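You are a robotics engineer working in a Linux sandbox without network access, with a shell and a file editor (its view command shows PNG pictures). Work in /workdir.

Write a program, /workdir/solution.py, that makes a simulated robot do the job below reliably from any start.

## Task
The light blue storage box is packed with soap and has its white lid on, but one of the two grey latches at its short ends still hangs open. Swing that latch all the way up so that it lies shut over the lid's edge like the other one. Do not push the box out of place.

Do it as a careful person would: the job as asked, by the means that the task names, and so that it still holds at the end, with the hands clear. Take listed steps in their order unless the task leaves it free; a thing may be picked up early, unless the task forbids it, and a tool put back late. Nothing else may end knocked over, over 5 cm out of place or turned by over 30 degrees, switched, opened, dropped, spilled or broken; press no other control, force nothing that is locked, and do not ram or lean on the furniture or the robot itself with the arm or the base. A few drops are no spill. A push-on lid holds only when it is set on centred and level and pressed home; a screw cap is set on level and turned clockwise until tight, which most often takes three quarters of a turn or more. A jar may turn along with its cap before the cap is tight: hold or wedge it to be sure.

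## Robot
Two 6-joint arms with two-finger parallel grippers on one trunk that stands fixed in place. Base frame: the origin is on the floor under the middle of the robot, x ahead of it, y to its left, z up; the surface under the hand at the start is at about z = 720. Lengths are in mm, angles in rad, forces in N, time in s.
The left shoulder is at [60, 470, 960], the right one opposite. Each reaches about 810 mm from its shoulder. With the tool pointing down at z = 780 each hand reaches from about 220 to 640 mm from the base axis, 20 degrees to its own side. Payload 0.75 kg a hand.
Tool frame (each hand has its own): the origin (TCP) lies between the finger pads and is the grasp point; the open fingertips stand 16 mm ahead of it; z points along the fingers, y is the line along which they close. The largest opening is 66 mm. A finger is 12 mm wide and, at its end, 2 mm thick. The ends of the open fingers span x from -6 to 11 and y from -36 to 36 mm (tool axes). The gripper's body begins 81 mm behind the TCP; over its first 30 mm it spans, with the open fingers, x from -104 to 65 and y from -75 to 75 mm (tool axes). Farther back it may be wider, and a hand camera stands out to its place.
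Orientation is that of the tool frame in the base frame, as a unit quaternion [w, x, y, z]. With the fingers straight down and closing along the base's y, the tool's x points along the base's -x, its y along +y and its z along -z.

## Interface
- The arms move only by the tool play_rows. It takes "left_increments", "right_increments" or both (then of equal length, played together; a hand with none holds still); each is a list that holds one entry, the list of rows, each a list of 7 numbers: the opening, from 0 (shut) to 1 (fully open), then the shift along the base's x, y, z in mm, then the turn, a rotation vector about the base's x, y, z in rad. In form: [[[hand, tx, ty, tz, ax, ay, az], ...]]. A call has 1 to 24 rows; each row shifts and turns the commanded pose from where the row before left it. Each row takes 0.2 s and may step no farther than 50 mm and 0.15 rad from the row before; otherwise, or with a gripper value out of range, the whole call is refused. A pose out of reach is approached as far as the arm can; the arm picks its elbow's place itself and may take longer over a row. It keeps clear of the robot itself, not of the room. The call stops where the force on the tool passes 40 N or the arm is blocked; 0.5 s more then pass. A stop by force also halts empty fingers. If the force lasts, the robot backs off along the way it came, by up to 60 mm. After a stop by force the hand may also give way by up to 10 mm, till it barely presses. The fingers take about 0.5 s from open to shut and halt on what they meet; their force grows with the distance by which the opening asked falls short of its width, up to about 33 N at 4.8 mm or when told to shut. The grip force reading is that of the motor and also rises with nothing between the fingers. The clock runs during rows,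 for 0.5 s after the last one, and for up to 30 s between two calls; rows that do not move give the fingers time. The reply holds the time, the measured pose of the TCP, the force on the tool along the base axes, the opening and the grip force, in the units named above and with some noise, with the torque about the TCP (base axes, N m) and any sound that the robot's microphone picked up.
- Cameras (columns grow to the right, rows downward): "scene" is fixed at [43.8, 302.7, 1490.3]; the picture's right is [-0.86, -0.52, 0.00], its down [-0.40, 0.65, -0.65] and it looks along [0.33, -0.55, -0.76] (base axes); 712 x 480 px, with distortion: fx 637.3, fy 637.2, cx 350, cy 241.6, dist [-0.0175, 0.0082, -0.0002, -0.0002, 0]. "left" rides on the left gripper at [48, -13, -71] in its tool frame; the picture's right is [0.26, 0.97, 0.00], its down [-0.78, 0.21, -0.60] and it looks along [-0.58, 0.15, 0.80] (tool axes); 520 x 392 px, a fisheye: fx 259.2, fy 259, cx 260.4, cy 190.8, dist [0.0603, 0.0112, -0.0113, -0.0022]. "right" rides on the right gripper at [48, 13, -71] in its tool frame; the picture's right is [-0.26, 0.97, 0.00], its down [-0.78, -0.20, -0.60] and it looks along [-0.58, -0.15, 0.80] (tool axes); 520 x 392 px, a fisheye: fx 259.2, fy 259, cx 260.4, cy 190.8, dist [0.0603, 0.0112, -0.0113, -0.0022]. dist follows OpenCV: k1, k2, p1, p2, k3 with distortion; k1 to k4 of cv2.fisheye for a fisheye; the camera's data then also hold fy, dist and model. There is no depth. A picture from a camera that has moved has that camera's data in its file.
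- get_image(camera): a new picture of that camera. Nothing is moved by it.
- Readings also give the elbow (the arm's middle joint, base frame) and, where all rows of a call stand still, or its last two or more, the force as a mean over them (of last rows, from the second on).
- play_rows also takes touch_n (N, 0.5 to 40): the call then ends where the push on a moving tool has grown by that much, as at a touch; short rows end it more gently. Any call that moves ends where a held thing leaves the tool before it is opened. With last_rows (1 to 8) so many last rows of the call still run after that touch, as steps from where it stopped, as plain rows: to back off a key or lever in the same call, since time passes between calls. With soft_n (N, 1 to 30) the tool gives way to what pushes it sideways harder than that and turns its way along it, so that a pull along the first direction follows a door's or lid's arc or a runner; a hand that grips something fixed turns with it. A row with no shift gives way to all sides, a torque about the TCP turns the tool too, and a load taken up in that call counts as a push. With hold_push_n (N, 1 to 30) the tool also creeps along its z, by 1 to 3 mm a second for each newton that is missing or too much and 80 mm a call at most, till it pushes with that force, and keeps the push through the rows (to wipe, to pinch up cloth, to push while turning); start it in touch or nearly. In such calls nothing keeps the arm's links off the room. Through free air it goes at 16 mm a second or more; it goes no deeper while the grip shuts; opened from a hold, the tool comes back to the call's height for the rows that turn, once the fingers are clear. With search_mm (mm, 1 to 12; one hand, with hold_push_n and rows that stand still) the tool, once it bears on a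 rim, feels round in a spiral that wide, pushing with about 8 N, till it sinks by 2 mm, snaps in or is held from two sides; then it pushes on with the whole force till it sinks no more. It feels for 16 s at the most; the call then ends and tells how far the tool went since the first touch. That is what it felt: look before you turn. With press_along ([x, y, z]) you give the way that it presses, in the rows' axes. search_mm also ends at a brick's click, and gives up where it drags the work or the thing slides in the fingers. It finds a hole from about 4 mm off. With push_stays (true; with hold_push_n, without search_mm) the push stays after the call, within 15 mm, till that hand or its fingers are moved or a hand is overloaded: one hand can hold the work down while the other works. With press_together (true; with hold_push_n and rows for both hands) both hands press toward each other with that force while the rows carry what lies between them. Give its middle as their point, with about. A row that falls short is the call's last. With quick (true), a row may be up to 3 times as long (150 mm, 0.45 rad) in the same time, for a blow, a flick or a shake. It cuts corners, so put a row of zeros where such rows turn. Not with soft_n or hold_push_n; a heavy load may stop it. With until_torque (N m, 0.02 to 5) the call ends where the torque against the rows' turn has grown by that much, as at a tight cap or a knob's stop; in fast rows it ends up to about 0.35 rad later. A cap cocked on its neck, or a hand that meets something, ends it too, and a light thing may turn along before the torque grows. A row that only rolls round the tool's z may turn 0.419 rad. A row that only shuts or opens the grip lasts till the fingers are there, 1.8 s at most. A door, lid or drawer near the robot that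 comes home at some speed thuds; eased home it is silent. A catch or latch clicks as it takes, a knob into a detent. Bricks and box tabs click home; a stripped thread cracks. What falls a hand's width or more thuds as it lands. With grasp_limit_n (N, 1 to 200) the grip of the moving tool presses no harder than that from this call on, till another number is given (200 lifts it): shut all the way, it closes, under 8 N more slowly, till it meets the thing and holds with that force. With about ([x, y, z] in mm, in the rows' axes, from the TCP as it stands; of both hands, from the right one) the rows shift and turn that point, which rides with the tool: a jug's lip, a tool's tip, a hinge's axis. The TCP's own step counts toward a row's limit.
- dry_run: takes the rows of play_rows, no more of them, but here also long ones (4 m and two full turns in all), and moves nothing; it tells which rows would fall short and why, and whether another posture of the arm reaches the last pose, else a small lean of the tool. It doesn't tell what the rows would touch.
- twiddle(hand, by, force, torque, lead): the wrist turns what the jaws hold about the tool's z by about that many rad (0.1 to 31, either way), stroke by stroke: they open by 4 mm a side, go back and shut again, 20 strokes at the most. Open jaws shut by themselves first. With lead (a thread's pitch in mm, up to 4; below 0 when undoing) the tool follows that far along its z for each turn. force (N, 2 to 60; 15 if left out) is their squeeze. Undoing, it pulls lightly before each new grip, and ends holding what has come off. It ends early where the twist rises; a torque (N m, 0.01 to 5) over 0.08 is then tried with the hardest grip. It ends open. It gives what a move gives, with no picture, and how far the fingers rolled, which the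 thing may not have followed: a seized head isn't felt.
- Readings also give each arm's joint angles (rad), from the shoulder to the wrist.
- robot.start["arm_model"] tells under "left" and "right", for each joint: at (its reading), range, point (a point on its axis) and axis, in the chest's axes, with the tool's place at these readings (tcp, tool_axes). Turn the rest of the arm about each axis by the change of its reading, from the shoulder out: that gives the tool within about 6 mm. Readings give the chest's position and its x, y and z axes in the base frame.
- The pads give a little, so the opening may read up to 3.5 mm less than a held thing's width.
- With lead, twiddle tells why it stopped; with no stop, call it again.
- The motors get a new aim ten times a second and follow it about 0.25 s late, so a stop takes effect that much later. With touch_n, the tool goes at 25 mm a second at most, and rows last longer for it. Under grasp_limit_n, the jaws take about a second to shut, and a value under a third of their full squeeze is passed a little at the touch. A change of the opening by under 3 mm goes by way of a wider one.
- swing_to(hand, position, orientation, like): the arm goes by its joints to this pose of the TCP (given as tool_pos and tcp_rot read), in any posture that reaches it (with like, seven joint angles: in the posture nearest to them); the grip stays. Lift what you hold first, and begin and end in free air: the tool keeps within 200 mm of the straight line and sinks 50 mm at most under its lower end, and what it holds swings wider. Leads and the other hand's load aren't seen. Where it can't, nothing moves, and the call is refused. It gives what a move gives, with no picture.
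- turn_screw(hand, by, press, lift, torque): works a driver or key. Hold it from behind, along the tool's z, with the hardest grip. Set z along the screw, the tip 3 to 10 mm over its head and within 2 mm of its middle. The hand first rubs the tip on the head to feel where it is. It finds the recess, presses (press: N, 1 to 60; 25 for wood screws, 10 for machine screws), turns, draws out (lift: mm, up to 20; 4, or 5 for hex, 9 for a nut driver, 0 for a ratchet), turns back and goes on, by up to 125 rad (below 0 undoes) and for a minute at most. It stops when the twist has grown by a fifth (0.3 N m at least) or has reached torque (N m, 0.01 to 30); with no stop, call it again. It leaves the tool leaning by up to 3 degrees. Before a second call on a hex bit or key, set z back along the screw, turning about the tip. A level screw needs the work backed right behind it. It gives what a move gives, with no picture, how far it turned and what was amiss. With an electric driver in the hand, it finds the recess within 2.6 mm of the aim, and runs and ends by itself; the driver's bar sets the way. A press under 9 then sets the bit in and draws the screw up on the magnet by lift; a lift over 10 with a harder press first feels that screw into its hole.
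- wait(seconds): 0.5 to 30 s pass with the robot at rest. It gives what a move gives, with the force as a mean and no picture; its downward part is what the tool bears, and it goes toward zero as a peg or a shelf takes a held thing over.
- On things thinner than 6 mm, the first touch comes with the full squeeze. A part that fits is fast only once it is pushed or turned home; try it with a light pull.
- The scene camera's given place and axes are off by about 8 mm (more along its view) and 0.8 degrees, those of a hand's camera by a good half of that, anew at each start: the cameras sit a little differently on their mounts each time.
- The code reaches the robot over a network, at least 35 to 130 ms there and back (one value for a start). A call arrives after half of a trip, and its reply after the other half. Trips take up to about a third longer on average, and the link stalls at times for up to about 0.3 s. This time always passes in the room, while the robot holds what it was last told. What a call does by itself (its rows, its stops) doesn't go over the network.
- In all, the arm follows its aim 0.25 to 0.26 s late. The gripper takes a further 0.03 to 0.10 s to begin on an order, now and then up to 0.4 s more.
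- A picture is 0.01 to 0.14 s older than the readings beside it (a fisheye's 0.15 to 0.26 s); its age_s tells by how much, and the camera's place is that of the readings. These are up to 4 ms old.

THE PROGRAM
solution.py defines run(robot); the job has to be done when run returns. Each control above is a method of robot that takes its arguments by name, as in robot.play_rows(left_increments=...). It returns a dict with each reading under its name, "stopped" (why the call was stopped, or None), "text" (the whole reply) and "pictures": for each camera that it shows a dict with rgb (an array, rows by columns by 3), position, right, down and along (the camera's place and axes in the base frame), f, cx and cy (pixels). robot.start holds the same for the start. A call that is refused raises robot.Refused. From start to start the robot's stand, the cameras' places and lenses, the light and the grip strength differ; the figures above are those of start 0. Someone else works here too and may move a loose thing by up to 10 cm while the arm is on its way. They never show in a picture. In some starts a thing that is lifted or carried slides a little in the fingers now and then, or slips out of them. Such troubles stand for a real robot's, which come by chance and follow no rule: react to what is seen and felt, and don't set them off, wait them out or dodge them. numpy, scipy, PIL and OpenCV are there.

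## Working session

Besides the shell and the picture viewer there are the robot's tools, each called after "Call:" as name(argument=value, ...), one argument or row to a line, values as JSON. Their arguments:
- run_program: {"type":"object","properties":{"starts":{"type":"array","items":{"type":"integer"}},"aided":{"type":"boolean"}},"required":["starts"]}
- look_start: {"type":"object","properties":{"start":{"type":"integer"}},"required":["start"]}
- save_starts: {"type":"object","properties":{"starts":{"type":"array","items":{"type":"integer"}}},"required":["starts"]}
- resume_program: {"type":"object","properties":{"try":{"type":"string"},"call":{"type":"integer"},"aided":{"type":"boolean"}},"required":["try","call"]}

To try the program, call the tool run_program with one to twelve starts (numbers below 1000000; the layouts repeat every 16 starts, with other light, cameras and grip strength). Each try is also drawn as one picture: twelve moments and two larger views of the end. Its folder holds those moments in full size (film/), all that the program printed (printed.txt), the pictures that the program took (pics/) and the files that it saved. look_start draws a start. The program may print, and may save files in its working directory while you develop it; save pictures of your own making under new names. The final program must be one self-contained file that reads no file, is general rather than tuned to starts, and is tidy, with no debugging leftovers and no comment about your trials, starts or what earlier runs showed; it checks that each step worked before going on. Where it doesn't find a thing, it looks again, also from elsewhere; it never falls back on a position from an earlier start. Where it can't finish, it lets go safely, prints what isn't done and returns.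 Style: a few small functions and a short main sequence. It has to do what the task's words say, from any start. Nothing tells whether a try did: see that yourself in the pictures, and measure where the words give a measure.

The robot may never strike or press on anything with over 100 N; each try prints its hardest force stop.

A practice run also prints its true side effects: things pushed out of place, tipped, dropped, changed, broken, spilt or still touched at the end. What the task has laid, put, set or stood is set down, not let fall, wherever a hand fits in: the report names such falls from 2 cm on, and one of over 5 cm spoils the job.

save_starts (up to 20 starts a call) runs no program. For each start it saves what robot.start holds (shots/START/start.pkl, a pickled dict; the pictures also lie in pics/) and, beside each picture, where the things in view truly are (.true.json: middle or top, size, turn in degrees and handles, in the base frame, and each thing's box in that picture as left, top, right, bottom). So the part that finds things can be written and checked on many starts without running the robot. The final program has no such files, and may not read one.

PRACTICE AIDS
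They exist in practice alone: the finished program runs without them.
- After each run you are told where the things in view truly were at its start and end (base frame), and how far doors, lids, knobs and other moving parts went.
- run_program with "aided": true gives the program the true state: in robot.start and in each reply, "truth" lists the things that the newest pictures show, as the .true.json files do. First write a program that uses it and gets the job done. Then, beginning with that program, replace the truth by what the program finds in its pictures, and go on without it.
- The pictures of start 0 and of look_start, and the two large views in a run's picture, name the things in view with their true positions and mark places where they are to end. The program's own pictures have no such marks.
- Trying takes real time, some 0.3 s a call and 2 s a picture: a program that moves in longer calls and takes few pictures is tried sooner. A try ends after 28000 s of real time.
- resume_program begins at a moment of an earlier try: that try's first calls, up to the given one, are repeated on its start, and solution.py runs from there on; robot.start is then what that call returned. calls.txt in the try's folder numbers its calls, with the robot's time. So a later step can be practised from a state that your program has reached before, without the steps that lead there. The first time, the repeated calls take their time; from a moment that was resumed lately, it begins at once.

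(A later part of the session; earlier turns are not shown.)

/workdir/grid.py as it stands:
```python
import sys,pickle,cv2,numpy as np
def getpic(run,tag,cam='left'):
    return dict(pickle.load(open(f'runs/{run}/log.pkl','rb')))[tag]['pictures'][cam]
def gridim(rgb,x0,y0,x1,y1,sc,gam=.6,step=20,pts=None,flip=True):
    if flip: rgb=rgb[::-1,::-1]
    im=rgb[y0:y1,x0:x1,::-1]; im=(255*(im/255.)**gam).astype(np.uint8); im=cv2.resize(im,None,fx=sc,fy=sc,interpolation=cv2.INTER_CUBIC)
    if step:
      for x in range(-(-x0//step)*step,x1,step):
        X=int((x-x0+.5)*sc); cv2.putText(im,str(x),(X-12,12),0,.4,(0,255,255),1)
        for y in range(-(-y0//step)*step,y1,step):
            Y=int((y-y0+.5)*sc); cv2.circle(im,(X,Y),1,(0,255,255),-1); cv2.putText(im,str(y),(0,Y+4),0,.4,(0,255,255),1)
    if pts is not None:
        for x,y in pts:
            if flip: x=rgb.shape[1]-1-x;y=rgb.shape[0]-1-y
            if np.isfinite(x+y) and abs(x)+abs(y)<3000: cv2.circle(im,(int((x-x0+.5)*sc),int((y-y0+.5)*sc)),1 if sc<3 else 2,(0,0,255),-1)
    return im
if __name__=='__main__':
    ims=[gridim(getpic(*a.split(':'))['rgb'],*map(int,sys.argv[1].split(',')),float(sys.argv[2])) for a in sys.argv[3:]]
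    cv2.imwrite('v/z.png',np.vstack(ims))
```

```bash
cd /workdir && ls && cat vis.py
```

```text
arm.py
ba.py
ba_f.py
coarse.py
common.py
crop.py
crops.py
ctl.py
fing.pkl
fing.py
geo.py
grid.py
kin.py
main.py
pics
pl.py
pl2.py
pl3.py
runs
seen.pkl
seen2.pkl
shape.json
sheet.py
shots
show.sh
solution.py
start0
t_ang.py
t_ang2.py
t_ang3.py
t_box.py
t_fing.py
tr.py
up.py
v
vis.py
"""Shut the open latch of the light blue storage box with one fingertip.

Poses are 4 x 4 matrices. The box frame lies in the middle of a latch's hinge:
x points out of the box, y along the hinge and z up. A shut latch is at 0 degrees.
"""
from itertools import product

import cv2
import numpy as np
from numpy.linalg import inv, norm
from scipy.linalg import null_space
from scipy.spatial import ConvexHull
from scipy.spatial.transform import Rotation

TABLE_Z = 720
HINGE_HEIGHT = 126
HINGE_OFFSET = 158          # from the middle of the box
LID = (151, 100, 41)        # half length, half width, corner radius
HANGING = 168               # angle of a latch that hangs open

# The open finger on the tool's +y side: its straight edges (start, end, whether the
# same side is always the darker one) and its outer bounds.
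FINGER_EDGES = [
    ((-2.2, 33.1, 16.5), (-27.3, 39.8, -54.7), True),
    ((8.4, 32.6, 15.5), (-2.2, 33.1, 16.5), True),
    ((1.3, 34.9, -1.9), (-17.5, 39.9, -54.9), True),
    ((14.6, 50.1, -18.7), (7.2, 35.5, 16.9), False),
    ((8.4, 32.6, 15.5), (18.1, 38.7, -37.8), False),
    ((1.3, 34.9, -1.9), (10.6, 38.9, -45.8), False),
    ((-17.5, 39.9, -54.9), (13.9, 39.9, -55.3), False)]
FINGER_BOUNDS = np.array([*product((-3.5, 9.5), (32, 36.5), [17.5]), *product((-28, 22), (38, 64), [-52])])
BOTH_FINGERS = np.array([[1, 1, 1], [1, -1, 1]])


# ---- Geometry

def pose(axes, place):
    return np.vstack([np.c_[axes, place], [0, 0, 0, 1]])


def motion(shift=(0, 0, 0), turn=(0, 0, 0)):
    return pose(Rotation.from_rotvec(turn).as_matrix(), shift)


def carry(frame, points):
    return points @ frame[:3, :3].T + frame[:3, 3]


def unit(vectors):
    return vectors / norm(vectors, axis=-1, keepdims=True)


def rounded(half_x, half_y, radius):
    """Outline of a rectangle with round corners."""
    arc = np.linspace(0, np.pi / 2, 5)
    corner = np.c_[np.cos(arc) - 1, np.sin(arc) - 1] * radius + [half_x, half_y]
    return np.vstack([corner * signs for signs in product((1, -1), repeat=2)])


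def shell(*levels):
    """Corners of a body round the middle of the box, from (z, half x, half y, radius) levels."""
    return [(x - HINGE_OFFSET, y, z) for z, *size in levels for x, y in rounded(*size)]


def box_parts(angle):
    """The blue and the pale convex parts of the box, with the latch at this angle."""
    tub = shell((-126, 114.6, 65.2, 20), (-121, 117.3, 67.9, 22.4), (15, 135.9, 84.7, 32.7))
    bracket = [*product((-22, 1.5), (-45, 45), (3.4, 12.5))]
    lid = shell((13, *LID), (26.8, 150.7, 99.5, 41), (29.9, 147, 96, 37))
    tab = [*product((-9, 3.1), (-38, 38), (16.9, 21.3))]
    pin = [(x, y, z) for x, z in rounded(3, 3, 2.9) for y in (-38, 38)]
    plate = [(x, y, z + 11.5) for y, z in rounded(34.7, 14, 10.2) for x in (4.4, 7.3)]
    hook = [*product((-4.9, 6.8), (-29.3, 29.3), (22.6, 25.1))]
    lip = [*product((4.9, 14.4), (-24, 24), (22.2, 25))]
    swing = Rotation.from_euler("y", angle, degrees=True).apply
    return [tub, bracket], [lid, tab, pin, swing(plate), swing(hook), swing(lip)]


def edge_points(segments, eye):
    """Points about a degree apart along the segments, and their normals across the view."""
    points, normals = [], []
    for start, end in segments:
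        normal = np.cross(unit(start - eye), unit(end - eye))
        count = round(norm(normal) / 0.014)
        points += [start + (end - start) * (i + 0.5) / count for i in range(count)]
        normals += [normal] * count
    return np.reshape(points, (-1, 3)), unit(np.reshape(normals, (-1, 3)))


def silhouette(hull, eye):
    """Points on the outline of a convex part, and their outward normals."""
    rays = hull.points - eye
    ahead = rays.mean(0)
    ring = hull.points[ConvexHull(rays @ null_space([ahead]) / (rays @ ahead)[:, None]).vertices]
    points, normals = edge_points(zip(ring, np.roll(ring, 1, 0)), eye)
    return points, -normals * np.sign(normals @ ahead)[:, None]


def first_hit(hulls, eye, targets):
    """The part that each line of sight meets first (len(hulls) for none), and its normal there."""
    hit, depth, normals = np.full(len(targets), len(hulls)), np.full(len(targets), np.inf), 0 * targets
    for index, hull in enumerate(hulls):
        slopes = (targets - eye) @ hull.equations[:, :3].T + 1e-12
        crossings = -(hull.equations @ [*eye, 1]) / slopes
        entries, exits = np.where(slopes < 0, crossings, 0), np.where(slopes > 0, crossings, np.inf)
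        met = entries.max(1) < np.minimum(depth, exits.min(1))
        hit[met], depth[met], normals[met] = index, entries[met].max(1), hull.equations[entries[met].argmax(1), :3]
    return hit, normals


def bodies(angle, tool):
    """Hulls of the box and the fingers, and for each result of first_hit: 1 blue, 0 not, NaN finger."""
    blue, pale = box_parts(angle)
    fingers = [carry(tool, FINGER_BOUNDS * side) for side in BOTH_FINGERS]
    blueness = [1] * len(blue) + [0] * len(pale) + [np.nan] * len(fingers) + [0]
    return [ConvexHull(part) for part in blue + pale + fingers], np.array(blueness)


def box_edges(angle, eye, tool):
    """Visible edges of the box: points, normals, and +1 or -1 where blue begins or ends."""
    hulls, blueness = bodies(angle, tool)
    edges = []
    for index, hull in enumerate(hulls[:-2]):
        points, normals = silhouette(hull, eye)
        change = blueness[first_hit(hulls, eye, points + normals)[0]] - blueness[index]
        shown = (first_hit(hulls, eye, points - 0.3 * normals)[0] == index) & (abs(change) >= blueness[index])
        edges.append((points[shown], normals[shown], change[shown]))
    return map(np.concatenate, zip(*edges))


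# ---- Pictures

def camera_pose(picture):
    return pose(np.transpose([picture[axis] for axis in ("right", "down", "along")]), picture["position"])


def sample(picture, layers, points):
    """Values of the layers where a grid of camera-frame points is seen; NaN outside the picture."""
    x, y, z = np.moveaxis(points, -1, 0)
    off_axis, k = np.hypot(x, y) + 1e-9, picture["dist"]
    if picture["model"] == "fisheye":
        radius, terms = np.arctan2(off_axis, z), [k[3], k[2], k[1], k[0], 1]
    else:
        radius, terms = np.minimum(off_axis / np.maximum(z, 1), 1.5), [k[4], k[1], k[0], 1]
    scale = radius * np.polyval(terms, radius ** 2) / off_axis
    pixels = np.dstack([x * scale * picture["f"] + picture["cx"], y * scale * picture["fy"] + picture["cy"]])
    return np.array([cv2.remap(layer, np.float32(pixels), None, cv2.INTER_LINEAR, borderValue=np.nan)
                     for layer in layers])


def light_and_blue(picture):
    """Two layers in which a clear edge is a step of about 1, whatever the exposure and cast."""
    logs = np.log(cv2.GaussianBlur(np.float32(picture["rgb"]), (0, 0), 0.8) + 6)
    tint = logs[..., 1] - logs[..., 0]
    blue = cv2.GaussianBlur(np.clip(tint - np.median(tint), 0, 0.5), (0, 0), 1)
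    return logs.mean(2) / 0.15, blue / 0.12


class Edges:
    """A model's edges, to be laid on picture layers. judge rates the layers' steps across each edge."""

    def __init__(self, picture, layers, points, normals, judge):
        self.picture, self.layers, self.judge = picture, layers, judge
        self.points, self.normals = points, normals

    def evidence(self, seen, gap=1.5, shifts=np.zeros((1, 1, 3))):
        """How clearly (up to 1) each edge point shows, for each shift from the pose seen."""
        places = carry(seen, self.points) + shifts
        step = self.normals @ seen[:3, :3].T * norm(places, axis=2, keepdims=True) * gap / self.picture["f"]
        outer, inner = (sample(self.picture, self.layers, places + side) for side in (step, -step))
        return np.nan_to_num(self.judge(outer - inner))

    def snap(self, seen, spans, stiffness):
        """Pull the pose onto the edges nearby, looking so many pixels to each side in turn."""
        for span in spans:
            places, across = carry(seen, self.points), self.normals @ seen[:3, :3].T
            pixel = norm(places, axis=1, keepdims=True) / self.picture["f"]
            offsets = np.linspace(-span, span, 49)[:, None]
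            found = self.evidence(seen, 1, across * pixel * offsets[..., None]) * np.exp(-(offsets / span) ** 2 / 2)
            miss, twist = offsets[found.argmax(0), 0], np.zeros(6)
            slopes = np.c_[across, np.cross(places, across)] / pixel
            for _ in range(8):
                weighted = slopes.T * found.max(0).clip(0) ** 2 / (1 + (4 * (slopes @ twist - miss) / span) ** 2)
                twist = np.linalg.solve(weighted @ slopes + np.diag([0.1] * 3 + [stiffness] * 3), weighted @ miss)
            seen = motion(twist[:3], twist[3:]) @ seen
        return seen

    def search(self, seen, reach, spans, stiffness):
        """The best pose in the camera frame within reach (mm) of the pose seen."""
        steps = np.linspace(-reach, reach, 25)
        gap = max(2, 0.05 * reach * self.picture["f"] / np.median(norm(carry(seen, self.points), axis=1)))
        poses = []
        for depth in steps[::2]:
            shifts = np.array([*product(steps, steps, [depth])])
            best = shifts[self.evidence(seen, gap, shifts[:, None]).sum(1).argmax()]
            poses.append(self.snap(motion(best) @ seen, spans, stiffness))
        return max(poses, key=lambda candidate: self.evidence(candidate).sum())


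def find_fingers(pictures, seen):
    """Pose of the tool in its camera's frame, and how clearly the fingers show."""
    lines = []
    for side, (start, end, signed) in product(BOTH_FINGERS, FINGER_EDGES):
        points, normals = edge_points([(start * side, end * side)], inv(seen)[:3, 3])
        lines.append((points, normals * side[1], np.full(len(points), signed)))
    points, normals, signed = map(np.concatenate, zip(*lines))
    edges = Edges(pictures[0], [light_and_blue(picture)[0] for picture in pictures], points, normals,
                  lambda steps: np.tanh(np.where(signed, steps, abs(steps))).mean(0))
    seen = edges.search(seen, 21, (6, 5, 4, 3, 3), 1e7)
    return seen, edges.evidence(seen).mean()


def box_model(picture, seen, mount, angle, pale_weight=1):
    points, normals, change = box_edges(angle, inv(seen)[:3, 3], inv(seen) @ mount)
    return Edges(picture, light_and_blue(picture), points, normals,
                 lambda steps: np.where(change, np.tanh(change * steps[1]), pale_weight * np.tanh(abs(steps[0]))))


def find_box(picture, seen, mount, angle, reach):
    """Pose of the box in a hand camera's frame, and how clearly its blue outline shows."""
    seen = box_model(picture, seen, mount, angle, 0.3).search(seen, reach, (16, 12, 8, 6, 4), 3e3)
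    for spans in ((6, 4), (3, 3), (2, 2)):
        seen = box_model(picture, seen, mount, angle).snap(seen, spans, 1e3)
    return seen, box_model(picture, seen, mount, angle, 0).evidence(seen, 2.5)


def latch_scores(picture, seen, mount, angles):
    """The angle at which the modelled faces round the hinge look most evenly coloured."""
    eye, tool = inv(seen)[:3, 3], inv(seen) @ mount
    spots = np.random.default_rng(0).uniform([-8, -40, -30], [28, 40, 30], (5000, 3))
    colours = sample(picture, light_and_blue(picture), carry(seen, spots)[None])[:, 0]
    hulls, blueness = bodies(0, tool)
    clear = np.isfinite(colours[0] + blueness[first_hit(hulls, eye, spots)[0]])
    spots, (light, blue) = spots[clear], colours[:, clear]

    def spread(values, keys):
        groups = np.unique(keys, return_inverse=True)[1]
        means = np.bincount(groups, values) / np.bincount(groups)
        return np.log(abs(values - means[groups]).mean())

    def unevenness(angle):
        part, normals = first_hit(bodies(angle, tool)[0], eye, spots)
        return spread(light, part + np.round(normals[:, 2] * 3) / 10), spread(blue, blueness[part] == 1)
    return -np.array([unevenness(angle) for angle in angles])
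```

```bash
cd /workdir && cat arm.py && cat main.py && cat t_ang2.py && cat t_ang3.py && cat show.sh
```

```text
def find_lid(picture):
    """Pose of the lid's outline in a picture from above, and how well it matches (up to 1)."""
    x, y = np.mgrid[50:850:4, -600:600:4]
    plane = np.dstack([x, y, np.full(x.shape, TABLE_Z + HINGE_HEIGHT + 25)])
    white = np.log(cv2.GaussianBlur(np.float32(picture["rgb"]), (0, 0), 1).min(2) + 10)
    white = sample(picture, [white], carry(inv(camera_pose(picture)), plane))[0]
    slope = np.nan_to_num(np.gradient(white))
    bright = np.nan_to_num(np.clip(white - np.nanpercentile(white, 97) + 0.6, -0.3, 0.3))
    features = [*slope / (norm(slope, axis=0) + 0.05), bright]
    matches = []
    for yaw in np.radians(np.arange(0, 180, 3)):
        local = np.dstack(np.mgrid[-180:181:4, -180:181:4]) @ motion(turn=(0, 0, yaw))[:2, :2]
        inside = 1 / (1 + np.exp((norm((abs(local) - LID[:2] + LID[2]).clip(0), axis=2) - LID[2]) / 2.5))
        rim = np.array(np.gradient(inside))
        kernels = [*rim / norm(rim, axis=0).sum(), inside / inside.sum()]
        score = sum(cv2.filter2D(f, -1, k, borderType=cv2.BORDER_CONSTANT) for f, k in zip(features, kernels))
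        matches.append((score.max(), x.flat[score.argmax()], y.flat[score.argmax()], yaw))
    score, x, y, yaw = max(matches)
    return motion((x, y, TABLE_Z + HINGE_HEIGHT), (0, 0, yaw)), score


JOINTS = [0, 1, 3, 4, 5, 6]
SAG = np.array([0, -24, -4, 0, -4, 0]) / 1000
PLAY = np.array([2.5, 22, 8, 2, 4, 3]) / 1000
PITCH = 8


def difference(goal, start):
    return np.r_[(goal - start)[:3, 3], Rotation.from_matrix(goal[:3, :3] @ start[:3, :3].T).as_rotvec()]


class Hand:
    def __init__(self, robot, name, box):
        self.robot, self.name, self.state = robot, name, robot.start
        side = 1 if name == "left" else -1
        self.tip = np.array([3, 33 * side, 16])
        self.attitude = Rotation.from_euler("YZ", [-90 - PITCH, 90 * side], degrees=True).as_matrix()
        self.box, self.skew = box, box[:3, :3]
        self.pictures = [robot.start["pictures"][name]]
        self.aim = self.tool()
        self.mount = inv(camera_pose(self.pictures[0])) @ self.aim

    def tool(self):
        w, x, y, z = self.state[self.name + "_tcp_rot"]
        return pose(Rotation.from_quat([x, y, z, w]).as_matrix(), self.state[self.name + "_tool_pos"])

    def place(self):
        return carry(inv(self.box) @ self.tool(), self.tip)

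    def goal(self, place):
        axes = self.skew @ self.attitude
        return pose(axes, carry(self.box, place) - axes @ self.tip)

    def jacobian(self):
        model, columns = self.robot.start["arm_model"][self.name], []
        link = pose(np.transpose(self.state["chest axes"]), self.state["chest position"])
        for j in JOINTS:
            axis, point = link[:3, :3] @ model["axis"][j], carry(link, model["point"][j])
            columns.append([*np.cross(axis, self.tool()[:3, 3] - point), *axis])
            turn = self.state[self.name + "_joint angles"][j] - model["at"][j]
            link = motion(point, axis * turn) @ motion(-point) @ link
        return np.transpose(columns)

    def swing(self, place):
        self.aim = self.goal(place)
        quaternion = np.roll(Rotation.from_matrix(self.aim[:3, :3]).as_quat(), 1)
        self.state = self.robot.swing_to(hand=self.name, position=self.aim[:3, 3].tolist(), orientation=quaternion.tolist(),
                                         like=[*self.state[self.name + "_joint angles"][:4], 0, -0.8, 0])

    def step(self, place, trim=0):
        goal, jacobian = self.goal(place), self.jacobian()
        gap = np.linalg.solve(jacobian, difference(goal, self.tool()))
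        lead = jacobian @ (SAG + PLAY * np.clip(gap / 0.003, -1, 1)) + trim
        aim = pose(motion(turn=lead[3:])[:3, :3] @ goal[:3, :3], goal[:3, 3] + lead[:3])
        change = difference(aim, self.aim)
        count = min(24, int(max(norm(change[:3]) / 15, norm(change[3:]) / 0.1)) + 1)
        self.state = self.robot.play_rows(**{self.name + "_increments": [[[1, *(change / count).tolist()]] * count]})
        self.aim = aim
        print('step', place, 'miss', (self.place() - place).round(1), 'gap', (gap * 1000).round(), 'lag', (np.linalg.solve(self.jacobian(), difference(aim, self.tool())) * 1000).round(1), self.state[self.name + '_contact_force'], self.state['stopped'], 'reach' in self.state['text'])

    def settle(self, place):
        trim = 0
        for _ in range(4):
            self.step(place, trim)
            if norm(self.place() - place) < 1.5:
                break
            trim = trim + 0.5 * difference(self.goal(place), self.tool())

    def photo(self):
        self.state = self.robot.wait(seconds=0.5)
        self.reply = self.robot.get_image(camera=self.name)
        self.pictures.append(self.reply["pictures"][self.name])

    def calibrate(self):
        self.mount, clarity = find_fingers(self.pictures, self.mount)
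        print('fingers', inv(self.mount)[:3, 3].round(1), clarity)

    def locate(self, angle, reach):
        read, before = self.tool(), self.place()
        axes = self.skew.T @ read[:3, :3]
        seen, ev = find_box(self.pictures[-1], self.mount @ inv(pose(axes, before - axes @ self.tip)), self.mount, angle, reach)
        tool = inv(seen) @ self.mount
        self.skew = read[:3, :3] @ tool[:3, :3].T
        upright = motion(turn=(0, 0, np.arctan2(self.skew[1, 0], self.skew[0, 0])))
        self.box = motion(carry(read, self.tip)) @ upright @ motion(-carry(tool, self.tip))
        print('locate', self.place().round(1), 'change', (self.place() - before).round(1), 'q', ev[ev != 0].mean().round(2))
        return seen


import pickle
LOG=[]
def run(robot):
    np.set_printoptions(suppress=True,linewidth=200)
    lid,score=find_lid(robot.start['pictures']['scene']); print(lid[:3,3],score)
    h=Hand(robot,'left',lid@motion((HINGE_OFFSET,0,0))); LOG.append(('start',robot.start))
    def shot(tag):
        h.photo(); r=h.reply; r.update(last=h.state,mount=h.mount,box=h.box,skew=h.skew); LOG.append((tag,r))
        print('  ',tag,h.place().round(1),[(t['now'],t['pivot']) for t in r.get('truth',[]) if t['name']=='blue box right latch'])
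    try:
        h.swing((90,0,85)); shot('0'); h.calibrate(); h.locate(168,110)
        h.step((75,0,10)); shot('a'); h.locate(168,45)
        h.step((50,0,-30)); shot('b'); h.calibrate(); h.locate(168,30)
        h.settle((30,0,-37)); shot('c'); h.locate(168,15)
        h.settle((15,0,-37))
        for i,(u,z) in enumerate([(0,-37),(-18,-36),(-18,-28),(-18,-21),(-9,-22),(-2,-21),(5,-18),(11,-14),(16,-9),(19,-3),(20,3),(19,9),(17,14),(14.5,17)]):
            h.step((u,0,z)); shot(f's{i}')
        views=[(45,0,-5),(35,-30,0),(45,35,15),(30,45,50),(60,0,90)]
        h.step((20,0,11)); h.step((40,0,8))
        for i,p in enumerate(views): h.step(p); shot(f'p{i}')
        h.step((45,0,5)); h.settle((25,0,13))
        for i,(u,z) in enumerate([(16,14),(15,20),(14,25),(12,25),(10,25),(8,25),(6,25)]):
            h.step((u,0,z)); shot(f't{i}')
        h.step((20,0,11)); h.step((40,0,8))
        for i,p in enumerate(views): h.step(p); shot(f'q{i}')
    finally:
        pickle.dump(LOG,open('log.pkl','wb'))
import sys,io,contextlib,os,pickle; from solution import *; from up import load; from common import thing
from multiprocessing import Pool
cv2.setNumThreads(0)
jobs=[(f'{r}_start{s}',t) for t in ['0','a','p0','q0','p1','q1','p2','q2','p4','q4'] for r in('014','015') for s in(0,4,8) if not(r=='014' and t in'0a')]
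def fit(a):
    run,t=a; L=load(run)
    class R: start=L['start']
    r=L[t]; h=Hand(R,'left',r['box']); h.skew=r['skew']; h.mount=r['mount']; h.state=r['last']; h.pictures.append(r['pictures']['left'])
    with contextlib.redirect_stdout(io.StringIO()): seen=h.locate(168 if t in '0a' else 7,45)
    return run+' '+t,r['pictures']['left'],seen,h.mount,thing(r,'blue box right latch')['now']
def scores(pic,layers,seen,mount,angle):
    eye,tool=inv(seen)[:3,3],inv(seen)@mount; hulls,blueness=bodies(angle,tool); E=[]
    for index in (5,6,7):
        p,n=silhouette(hulls[index],eye); o=first_hit(hulls,eye,p+n)[0]; ch=blueness[o]; sh=(first_hit(hulls,eye,p-.3*n)[0]==index)&(ch>=0)
        E.append((p[sh],n[sh],ch[sh],np.full(sh.sum(),index),o[sh]))
    p,n,ch,k,o=map(np.concatenate,zip(*E))
    if not len(p): return [0]*4
    l=Edges(pic,layers,p,n,lambda s:s[0]).evidence(seen)[0]; b=Edges(pic,layers,p,n,lambda s:s[1]).evidence(seen,2)[0]
    under=(k==7)&(n[:,2]<-.3)
    e1=np.where(ch,np.tanh(b),np.tanh(abs(l))); e2=np.where(under,np.tanh(-l),e1); e3=np.where(ch,np.tanh(b),np.where(under,np.tanh(-l),.5*np.tanh(abs(l))))
    return e1.sum()/(len(p)+10),e2.sum()/(len(p)+10),e3.sum()/(len(p)+10),np.tanh(-l[under]/2).sum()/(under.sum()+3)+np.tanh(b[ch>0]).sum()/((ch>0).sum()+5)
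def ang(i):
    name,pic,seen,mount,true=D[i]; A=np.r_[-6:24:2,24:180:4]; lay=light_and_blue(pic); S=np.array([scores(pic,lay,seen,mount,a) for a in A]); o=f'{name:15} {true:6}'
    for sc in S.T: b=A[sc.argmax()]; o+=f" | {b:4}{'*' if abs(b-true)>(4 if true<30 else 15) else ' '} {sc.max():.2f} m{sc.max()-sc[abs(A-b)>(7 if b<30 else 30)].max():.2f}"
    return o
if __name__=='__main__':
    if not os.path.exists('seen2.pkl'):
        with Pool(2) as P: D=P.map(fit,jobs)
        import t_ang; SE=pickle.load(open('seen.pkl','rb'))
        for (run,t,_,_),s in zip(t_ang.jobs,SE):
            if t in('v2','v6') or (run=='007_start9' and t in '0a'): r=load(run)[t]; D.append((run+' '+t,r['pictures']['left'],s,t_ang.M[run[4:]],thing(r,'blue box right latch')['now']))
        pickle.dump(D,open('seen2.pkl','wb'))
    D=pickle.load(open('seen2.pkl','rb'))
    with Pool(2) as P:
        for x in P.imap(ang,range(len(D))): print(x,flush=True)
import pickle; from solution import *
np.set_printoptions(suppress=True,linewidth=220)
for name,pic,seen,mount,true in pickle.load(open('seen2.pkl','rb')):
    A=np.arange(-14,41); lip=np.linspace((14.4,-20,23.6),(14.4,20,23.6),30)
    arc=np.array([carry(seen@motion(turn=(0,np.radians(a),0)),lip) for a in A])
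    prof=np.nanmedian(sample(pic,light_and_blue(pic),arc)[0],axis=1); o=''
    for g in(4,6):
        drop=prof[:-2*g]-prof[2*g:]; B=A[g:-g]; b=B[drop.argmax()]; o+=f' | {b:4} {drop.max():.1f} other {drop[abs(B-b)>10].max():.1f}'
    if true<30 or name[-1] in '04': print(f'{name:15} {true:6}',o)
for r in "$@"; do echo == $r; sed 's/ None False//; s/gap \[[^]]*\] //; s/lag \[[^]]*\] //' runs/$r/printed.txt | awk '/^ +[stpq][0-9]/{printf " => %s", $0; next}{printf "\n%s",$0}' | tr -s ' ' | grep -E '=> ([st][0-9]|[pq]0)'; done
```

View /workdir/start0/pics/000_scene.png

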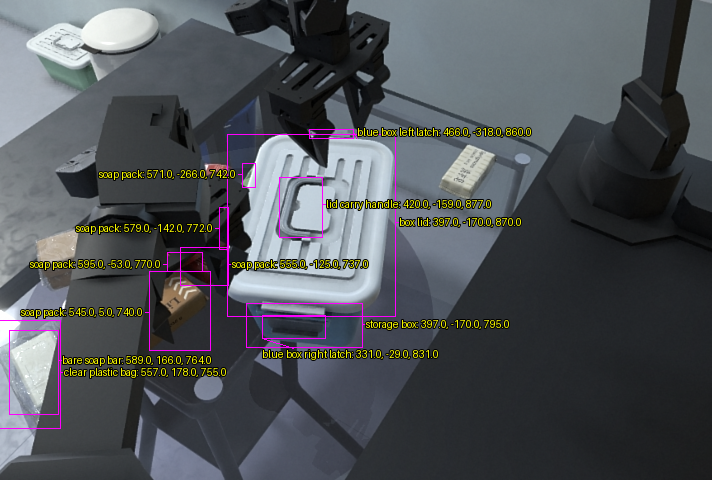

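```bash
cd /workdir && ls runs runs/015_start0 && bash show.sh 015_start0 015_start4 015_start8 && cat up.py common.py && grep -E 'locate|fingers' runs/015_start*/printed.txt; head -c 1500 runs/015_start0/calls.txt; nproc
```

```text
runs:
002_start1
003_start5
004_start5
005_start5
006_start0
006_start5
007_start0
007_start4
007_start8
007_start9
008_start5
009_start5
010_start5
011_start5
014_start0
014_start4
014_start8
015_start0
015_start4
015_start8

runs/015_start0:
calls.txt
film
film.png
log.pkl
pics
printed.txt
solution.py
== 015_start0
step (0, 0, -37) miss [ 1.5 0.4 -0.8] [-5.3, 12.3, 8.9] => s0 [ -0.3 0.7 -37.6] [(168.0, [330.0, -27.0, 846.0])]
step (-18, 0, -36) miss [ 0.4 0.2 -1.4] [-5.4, 11.8, 7.0] => s1 [-18.9 0.3 -37.4] [(168.0, [330.0, -27.0, 846.0])]
step (-18, 0, -28) miss [-0.1 0. -0.4] [5.2, -9.9, -12.6] => s2 [-17.8 0. -28.3] [(168.0, [330.0, -27.0, 846.0])]
step (-18, 0, -21) miss [ 1.7 0.2 -7.2] [7.2, -12.3, -17.4] => s3 [-16.1 0.3 -28.3] [(164.3, [330.0, -27.0, 846.0])]
step (-9, 0, -22) miss [ 1.8 -0.3 -7. ] [8.4, -10.9, -17.4] => s4 [ -6.7 -0.3 -29. ] [(145.5, [330.0, -27.0, 846.0])]
step (-2, 0, -21) miss [ 1.3 -0.6 -7. ] [7.0, -12.0, -15.7] => s5 [ -0.3 -0.6 -27.8] [(131.9, [330.0, -27.0, 846.0])]
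step (5, 0, -18) miss [ 0.8 -0.5 -5.4] [5.9, -9.9, -15.6] => s6 [ 5.3 -0.5 -19.1] [(100.1, [330.0, -27.0, 846.0])]
step (11, 0, -14) miss [-1. 0. 1.5] [6.4, -11.7, -12.2] => s7 [ 10.2 0.1 -12.4] [(84.3, [330.0, -27.0, 846.0])]
step (16, 0, -9) miss [-1.7 1. 0.4] [6.6, -11.3, -11.2] => s8 [14.7 0.8 -8.5] [(74.3, [330.0, -27.0, 846.0])]
step (19, 0, -3) miss [-1.4 1. 0.7] [4.2, -9.5, -12.7] => s9 [17.9 0.8 -2.1] [(60.1, [330.0, -27.0, 846.0])]
step (20, 0, 3) miss [-1.7 0.6 1.1] [4.9, -9.4, -13.2] => s10 [18.8 0.5 3.8] [(44.9, [330.0, -27.0, 846.0])]
step (19, 0, 9) miss [-0.8 0.5 0.9] [4.7, -9.4, -12.7] => s11 [18.3 0.4 10. ] [(32.0, [330.0, -27.0, 846.0])]
step (17, 0, 14) miss [-0.3 0.1 -0.6] [-2.0, 3.1, -9.9] => s12 [16. -0.1 14.5] [(20.2, [330.0, -27.0, 846.0])]
step (14.5, 0, 17) miss [ 0.2 -0.4 -1.3] [-3.1, 5.8, -11.4] => s13 [14.6 -0.4 15.8] [(15.6, [330.0, -27.0, 846.0])]
step (45, 0, -5) miss [ 0.2 1.3 -0.2] [2.6, -4.2, 6.0] => p0 [45.7 1.2 -5.9] [(15.6, [330.0, -27.0, 846.0])]
step (16, 0, 14) miss [ 0.3 0.1 -1.8] [-5.7, 11.3, 5.4] => t0 [15.6 0.1 12.3] [(15.6, [330.0, -27.0, 846.0])]
step (15, 0, 20) miss [ 0.4 0.4 -3.5] [4.8, -7.1, -14.4] => t1 [15.4 0.4 16.7] [(15.5, [330.0, -27.0, 846.0])]
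step (14, 0, 25) miss [ 1.9 0.2 -8.2] [1.5, -2.7, -17.2] => t2 [15.8 0.3 16.9] [(15.5, [330.0, -27.0, 846.0])]
step (12, 0, 25) miss [ 1.6 0.3 -5.9] [-3.1, 5.5, -13.4] => t3 [13.2 0.4 19.7] [(8.1, [330.0, -27.0, 846.0])]
step (10, 0, 25) miss [ 2.1 0.1 -3.9] [-5.2, 7.8, -11.2] => t4 [11.8 0.1 21.6] [(5.1, [331.0, -27.0, 847.0])]
step (8, 0, 25) miss [ 3.1 -0.1 -3.7] [-7.9, 14.0, -0.1] => t5 [10.8 -0.2 21.3] [(-0.0, [331.0, -27.0, 846.0])]
step (6, 0, 25) miss [ 3. -0. -4.] [-9.0, 17.0, 6.5] => t6 [ 8.6 -0. 21. ] [(-0.0, [331.0, -28.0, 846.0])]
step (45, 0, -5) miss [ 0.5 -0.9 -1.5] [1.7, -3.9, 3.3] => q0 [46. -0.5 -7. ] [(-0.0, [331.0, -28.0, 846.0])]
== 015_start4
step (0, 0, -37) miss [ 1.3 -1. -0.5] [-8.1, 11.3, 8.0] => s0 [ 1. -1.1 -37.8] [(168.0, [430.0, -27.0, 846.0])]
step (-18, 0, -36) miss [ 1.7 -0.4 -1. ] [-10.1, 10.9, 6.5] => s1 [-17.2 -0.4 -37.2] [(168.0, [432.0, -29.0, 846.0])]
step (-18, 0, -28) miss [ 0.9 0.2 -3.1] [9.7, -9.3, -12.7] => s2 [-16.9 0.5 -30.9] [(168.0, [432.0, -29.0, 846.0])]
step (-18, 0, -21) miss [ 1.5 0.9 -7.2] [10.3, -12.0, -15.3] => s3 [-16.3 0.9 -28.2] [(167.0, [432.0, -29.0, 846.0])]
step (-9, 0, -22) miss [ 1.6 -0. -7.2] [11.0, -12.7, -14.5] => s4 [ -6.9 -0.1 -29.1] [(149.4, [432.0, -29.0, 846.0])]
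step (-2, 0, -21) miss [ 1.9 -0.7 -7.3] [10.5, -12.3, -13.8] => s5 [ 0.4 -0.7 -28.1] [(134.7, [432.0, -29.0, 846.0])]
step (5, 0, -18) miss [ 1.2 -1.4 -7.8] [11.4, -11.6, -13.7] => s6 [ 6.7 -1.5 -25.6] [(120.7, [432.0, -29.0, 846.0])]
step (11, 0, -14) miss [ 1.1 -1.7 -6.7] [10.4, -10.9, -12.7] => s7 [ 11.6 -1.7 -16.4] [(93.2, [432.0, -29.0, 846.0])]
step (16, 0, -9) miss [ 0.3 -0.2 -1.4] [10.7, -10.5, -10.5] => s8 [ 16.5 -0.2 -10. ] [(77.6, [432.0, -29.0, 846.0])]
step (19, 0, -3) miss [-0.5 -0.1 -0.6] [7.2, -9.5, -12.7] => s9 [18.7 -0.1 -3.3] [(62.4, [432.0, -29.0, 846.0])]
step (20, 0, 3) miss [ 0.2 0. -0.5] [9.8, -9.1, -11.6] => s10 [20.4 0. 2.6] [(50.0, [432.0, -29.0, 846.0])]
step (19, 0, 9) miss [ 0.4 -0. -1.4] [-1.8, 2.1, -10.3] => s11 [19. -0.2 8.8] [(36.3, [432.0, -29.0, 846.0])]
step (17, 0, 14) miss [-0.5 -1.1 -0.5] [-1.7, 2.3, -10.1] => s12 [16. -0.9 14. ] [(23.6, [432.0, -29.0, 846.0])]
step (14.5, 0, 17) miss [-0.8 0.2 -0.3] [-1.7, 0.9, -10.9] => s13 [13.5 0.2 17. ] [(16.0, [432.0, -29.0, 846.0])]
step (45, 0, -5) miss [ 1.5 1.6 -1.8] [3.4, -3.1, 5.9] => p0 [47. 1.4 -7.4] [(15.9, [432.0, -29.0, 846.0])]
step (16, 0, 14) miss [-0.3 -0.2 -0.7] [-10.0, 10.8, 5.0] => t0 [15.2 -0.1 12.9] [(15.4, [432.0, -29.0, 846.0])]
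step (15, 0, 20) miss [ 0.6 -0.9 -2.7] [10.0, -9.9, -12.7] => t1 [15.8 -0.8 17.4] [(15.4, [432.0, -29.0, 846.0])]
step (14, 0, 25) miss [ 1.7 -0.6 -7.5] [-3.0, 5.7, -12.1] => t2 [15.1 -1. 17.7] [(15.0, [432.0, -29.0, 846.0])]
step (12, 0, 25) miss [ 1.7 -0.3 -5.1] [-4.9, 6.0, -11.1] => t3 [12.6 -0.1 21. ] [(7.7, [432.0, -29.0, 847.0])]
step (10, 0, 25) miss [ 2.1 -0.1 -3.4] [-8.4, 10.1, -2.6] => t4 [11.9 0.1 21.9] [(5.6, [432.0, -29.0, 847.0])]
step (8, 0, 25) miss [ 0.9 -0.3 -3.2] [-8.6, 8.9, 7.3] => t5 [ 8.7 -0.2 21.8] [(-0.0, [432.0, -29.0, 846.0])]
step (6, 0, 25) miss [ 1.8 -0.4 -3.1] [-12.7, 13.4, -0.7] => t6 [ 7.6 -0.5 21.9] [(-0.0, [433.0, -29.0, 846.0])]
step (45, 0, -5) miss [ 0.6 0.1 -1.5] [3.1, -2.9, 5.2] => q0 [46.1 0.4 -7.5] [(0.0, [432.0, -29.0, 846.0])]
== 015_start8
step (0, 0, -37) miss [ 0.5 0.3 -0.7] [-6.2, 10.1, 7.9] => s0 [ -0.5 0.3 -37.4] [(168.0, [380.0, -27.0, 846.0])]
step (-18, 0, -36) miss [ 0.6 0.1 -1.1] [-5.7, 10.0, 6.8] => s1 [-18.3 0.5 -37. ] [(168.0, [380.0, -27.0, 846.0])]
step (-18, 0, -28) miss [-0.1 0.3 -1.4] [7.4, -10.3, -12.5] => s2 [-17.8 0.4 -29.4] [(168.0, [380.0, -27.0, 846.0])]
step (-18, 0, -21) miss [ 1.4 0.2 -6.9] [8.2, -11.1, -16.4] => s3 [-16.5 0.3 -27.8] [(165.5, [380.0, -27.0, 846.0])]
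step (-9, 0, -22) miss [ 1.5 0.1 -6.9] [8.6, -12.1, -14.7] => s4 [ -6.9 0.2 -28.8] [(146.5, [380.0, -27.0, 846.0])]
step (-2, 0, -21) miss [ 1.9 -0.3 -6.6] [8.4, -10.1, -15.2] => s5 [ 0.4 -0.2 -27.4] [(131.1, [380.0, -27.0, 846.0])]
step (5, 0, -18) miss [ 1.3 -0.1 -6.3] [7.5, -10.0, -14.1] => s6 [ 5.6 -0.3 -19.9] [(102.2, [380.0, -27.0, 846.0])]
step (11, 0, -14) miss [-0.4 0.4 1. ] [7.1, -10.4, -12.0] => s7 [ 11.1 0.4 -12.9] [(86.1, [380.0, -27.0, 846.0])]
step (16, 0, -9) miss [-0.6 -0.1 0.7] [7.0, -11.5, -11.4] => s8 [15.8 -0.2 -7.9] [(74.1, [380.0, -27.0, 846.0])]
step (19, 0, -3) miss [-0.3 0.4 0.8] [6.9, -9.3, -11.6] => s9 [19.4 0.5 -2.4] [(57.9, [380.0, -27.0, 846.0])]
step (20, 0, 3) miss [-0.4 0.2 0.7] [5.7, -8.7, -12.9] => s10 [19.8 0.1 3.8] [(46.2, [380.0, -27.0, 846.0])]
step (19, 0, 9) miss [ 0.4 0.3 -1. ] [-1.1, 2.3, -11.4] => s11 [18.9 0.1 8.6] [(36.0, [380.0, -27.0, 846.0])]
step (17, 0, 14) miss [-1.9 -0.7 1.3] [0.3, 2.4, -10.5] => s12 [14.5 -0.8 16. ] [(17.4, [380.0, -27.0, 846.0])]
step (14.5, 0, 17) miss [ 0.2 -0.8 -0.4] [3.2, -3.2, -12.5] => s13 [14.7 -0.7 16.7] [(15.9, [380.0, -27.0, 846.0])]
step (45, 0, -5) miss [ 0.5 0.1 -1.2] [1.6, -4.0, 6.4] => p0 [46.1 -0.9 -7.2] [(15.9, [380.0, -27.0, 846.0])]
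step (16, 0, 14) miss [ 0.3 0.6 -0.1] [-6.5, 10.0, 5.3] => t0 [15.3 0.4 14. ] [(15.9, [380.0, -27.0, 846.0])]
step (15, 0, 20) miss [ 0.5 0.3 -3.2] [2.8, -4.6, -13.9] => t1 [15.6 0.3 16.9] [(15.9, [380.0, -27.0, 846.0])]
step (14, 0, 25) miss [ 1.8 0.2 -8.1] [0.6, 0.2, -15.7] => t2 [15.7 0.2 17. ] [(15.8, [380.0, -27.0, 846.0])]
step (12, 0, 25) miss [ 1.5 0.2 -5.7] [-3.0, 5.3, -13.4] => t3 [13. 0.1 19.7] [(7.5, [380.0, -27.0, 846.0])]
step (10, 0, 25) miss [ 1.1 0.1 -3.2] [-5.5, 8.9, -9.0] => t4 [10.9 0. 21.9] [(-0.0, [381.0, -27.0, 846.0])]
step (8, 0, 25) miss [ 1.8 -0.4 -3.3] [-9.3, 13.9, 2.5] => t5 [ 9.6 -0.4 21.8] [(-0.0, [381.0, -27.0, 846.0])]
step (6, 0, 25) miss [ 2.1 -0.6 -3.7] [-9.7, 15.9, 4.9] => t6 [ 7.6 -0.7 21.3] [(-0.0, [382.0, -28.0, 846.0])]
step (45, 0, -5) miss [ 0.7 0.5 -0.3] [2.3, -3.8, 5.9] => q0 [46.3 0.7 -6. ] [(-0.0, [382.0, -28.0, 846.0])]
from grid import *; from geo import *
import functools
@functools.lru_cache(None)
def load(run): return dict(pickle.load(open(f'runs/{run}/log.pkl','rb')))
def upr(rgb): return np.rot90(rgb[::-1,::-1])
def to_up(p): p=np.asarray(p); return np.stack([391-p[...,1],p[...,0]],-1)
def from_up(p): p=np.asarray(p); return np.stack([p[...,1],391-p[...,0]],-1)
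def tile(ims,cols,name='v/z.png'):
    H=max(i.shape[0] for i in ims);W=max(i.shape[1] for i in ims)
    ims=[cv2.copyMakeBorder(i,0,H-i.shape[0],0,W-i.shape[1],0) for i in ims]
    while len(ims)%cols: ims.append(0*ims[0])
    cv2.imwrite(name,np.vstack([np.hstack(ims[i:i+cols]) for i in range(0,len(ims),cols)]))
import numpy as np, pickle, cv2
from scipy.spatial.transform import Rotation as Rot
LOG=[]
def log(tag,r):
    LOG.append((tag,r)); pickle.dump(LOG,open('log.pkl','wb'))
def pose(r,h='left'):
    w,x,y,z=r[h+'_tcp_rot']; return np.array(r[h+'_tool_pos'],float),Rot.from_quat([x,y,z,w])
def thing(r,n):
    for t in r.get('truth') or []:
        if t['name']==n: return t
def tool_rot(out,pitch,roll=0):
    z=-out*np.cos(pitch)+np.array([0,0,-np.sin(pitch)])
    x=out*np.sin(pitch)+np.array([0,0,-np.cos(pitch)])
    return Rot.from_matrix(np.c_[x,np.cross(z,x),z])*Rot.from_rotvec([0,0,roll])
class Arm:
    def __init__(s,robot,h='left'):
        s.robot=robot;s.h=h;s.r=robot.start;s.p,s.R=pose(s.r,h);s.g=s.r[h+'_width']/66
    def go(s,p,R=None,g=None,step=30,rest=0,**kw):
        R=s.R if R is None else R; s.g=s.g if g is None else g
        d=np.array(p)-s.p; a=(R*s.R.inv()).as_rotvec()
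        n=int(max(1,np.ceil(np.linalg.norm(d)/step),np.ceil(np.linalg.norm(a)/0.12)))
        rows=[[float(min(1,s.g)),*map(float,d/n),*map(float,a/n)]]*n+[[float(min(1,s.g)),0,0,0,0,0,0]]*rest
        for i in range(0,len(rows),24):
            s.r=s.robot.play_rows(**{s.h+'_increments':[rows[i:i+24]]},**kw)
            if s.r['stopped']: print('STOP',s.r['stopped']);break
        s.p=np.array(p,float);s.R=R
        mp,mR=pose(s.r,s.h)
        0 and print('t',s.r['time_s'],'cmd',s.p.round(1),'err',(mp-s.p).round(1),np.degrees((mR*R.inv()).as_rotvec()).round(1),'F',s.r[s.h+'_contact_force'],'w',s.r[s.h+'_width'],list(s.r.get('pictures',{})))
        return s.r
    def swing(s,p,R):
        q=list(s.r[s.h+'_joint angles']); q[4:]=[0,-0.8,0]
        x,y,z,w=R.as_quat()
        s.r=s.robot.swing_to(hand=s.h,position=[float(v) for v in p],orientation=[float(v) for v in (w,x,y,z)],like=q)
        s.p=np.array(p,float);s.R=R
        mp,mR=pose(s.r,s.h)
        print('swing t',s.r['time_s'],'err',(mp-s.p).round(1),np.degrees((mR*R.inv()).as_rotvec()).round(1),s.r[s.h+'_joint angles'],notes(s.r))
def notes(r):
    return [x for x in r['text'].split('\n') if not x.startswith(('left_','right_','chest','time','left joints'))]
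runs/015_start0/printed.txt:fingers [ 46.8  -7.2 -70.5] 0.8035724
runs/015_start0/printed.txt:locate [95.4  7.3 60.3] change [ 4.4  7.8 -8.4] q 0.86
runs/015_start0/printed.txt:locate [75.   2.   9.6] change [-0.6  1.4 -1.1] q 0.84
runs/015_start0/printed.txt:fingers [ 46.8  -7.2 -70.6] 0.7495358
runs/015_start0/printed.txt:locate [ 47.8  -0.7 -31.5] change [-0.4 -1.3 -0.4] q 0.79
runs/015_start0/printed.txt:locate [ 29.9   0.3 -38.4] change [ 0.4 -0.5 -0.3] q 0.74
runs/015_start4/printed.txt:fingers [ 54.1 -14.9 -69.2] 0.90970665
runs/015_start4/printed.txt:locate [64.3 20.8 72.9] change [-26.6  20.1  -1.8] q 0.85
runs/015_start4/printed.txt:locate [77.   3.3  8.5] change [1.4 2.9 1.3] q 0.83
runs/015_start4/printed.txt:fingers [ 53.9 -14.8 -68.9] 0.8040858
runs/015_start4/printed.txt:locate [ 50.6  -1.5 -31. ] change [-0.9 -1.7 -0.4] q 0.8
runs/015_start4/printed.txt:locate [ 30.8  -2.2 -38.1] change [ 0.4 -1.4 -0.4] q 0.74
runs/015_start8/printed.txt:fingers [ 57.1 -20.  -74.5] 0.7715998
runs/015_start8/printed.txt:locate [65.7 21.1 61.3] change [-25.9  21.5  -3.5] q 0.85
runs/015_start8/printed.txt:locate [77.7  2.4  9.4] change [1.  2.  0.2] q 0.84
runs/015_start8/printed.txt:fingers [ 57.1 -20.  -74.6] 0.68227667
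runs/015_start8/printed.txt:locate [ 49.8   0.2 -29.9] change [-0.2 -0.8 -0.6] q 0.82
runs/015_start8/printed.txt:locate [ 29.5  -0.4 -38.2] change [-0.2 -1.  -0.5] q 0.79
1 4.4 s swing_to
2 5.4 s wait
3 5.5 s get_image
4 8.9 s play_rows
5 10.0 s wait
6 10.0 s get_image
7 12.6 s play_rows
8 13.8 s wait
9 13.8 s get_image
10 17.5 s play_rows
11 18.6 s wait
12 18.6 s get_image
13 20.9 s play_rows
14 21.7 s play_rows
15 22.7 s wait
16 22.8 s get_image
17 23.7 s play_rows
18 24.8 s wait
19 24.8 s get_image
20 25.8 s play_rows
21 26.8 s wait
22 26.9 s get_image
23 27.6 s play_rows
24 28.7 s wait
25 28.7 s get_image
26 29.5 s play_rows
27 30.5 s wait
28 30.6 s get_image
29 31.3 s play_rows
30 32.4 s wait
31 32.4 s get_image
32 33.2 s play_rows
33 34.2 s wait
34 34.2 s get_image
35 35.0 s play_rows
36 36.1 s wait
37 36.1 s get_image
38 36.9 s play_rows
39 37.9 s wait
40 37.9 s get_image
41 38.7 s play_rows
42 39.7 s wait
43 39.8 s get_image
44 40.6 s play_rows
45 41.6 s wait
46 41.6 s get_image
47 42.4 s play_rows
48 43.5 s wait
49 43.5 s get_image
50 44.2 s play_rows
51 45.3 s wait
52 45.3 s get_image
53 46.1 s play_rows
54 47.1 s wait
55 47.2 s get_image
56 48.4 s play_rows
57 49.3 s play_rows
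58 50.5 s play_rows
59 51.5 s wait
60 51.5 s get_image
61 52.9 s play_rows
62 54.0 s wait
63 54.0 s get_image
64 55.6 s play_rows
65 56.6 s wait
66 56.6 s get_image
67 58.0 s play_rows
68 59.1 s wait
69 59.1 s get_image
70 60.7 s play_rows
71 61.7 s wait
72 61.8 s get_image
73 63.7 s play_rows
74 64.7 s play_rows
75 65.4 s play_rows
76 66.5 s wait
77 66.5 s get_image
78 67.5 s play_rows
79 68.5 s wait
80 68.5 s get_image
81 69.3 s play_rows
82 70.4 s wait
83 72
```

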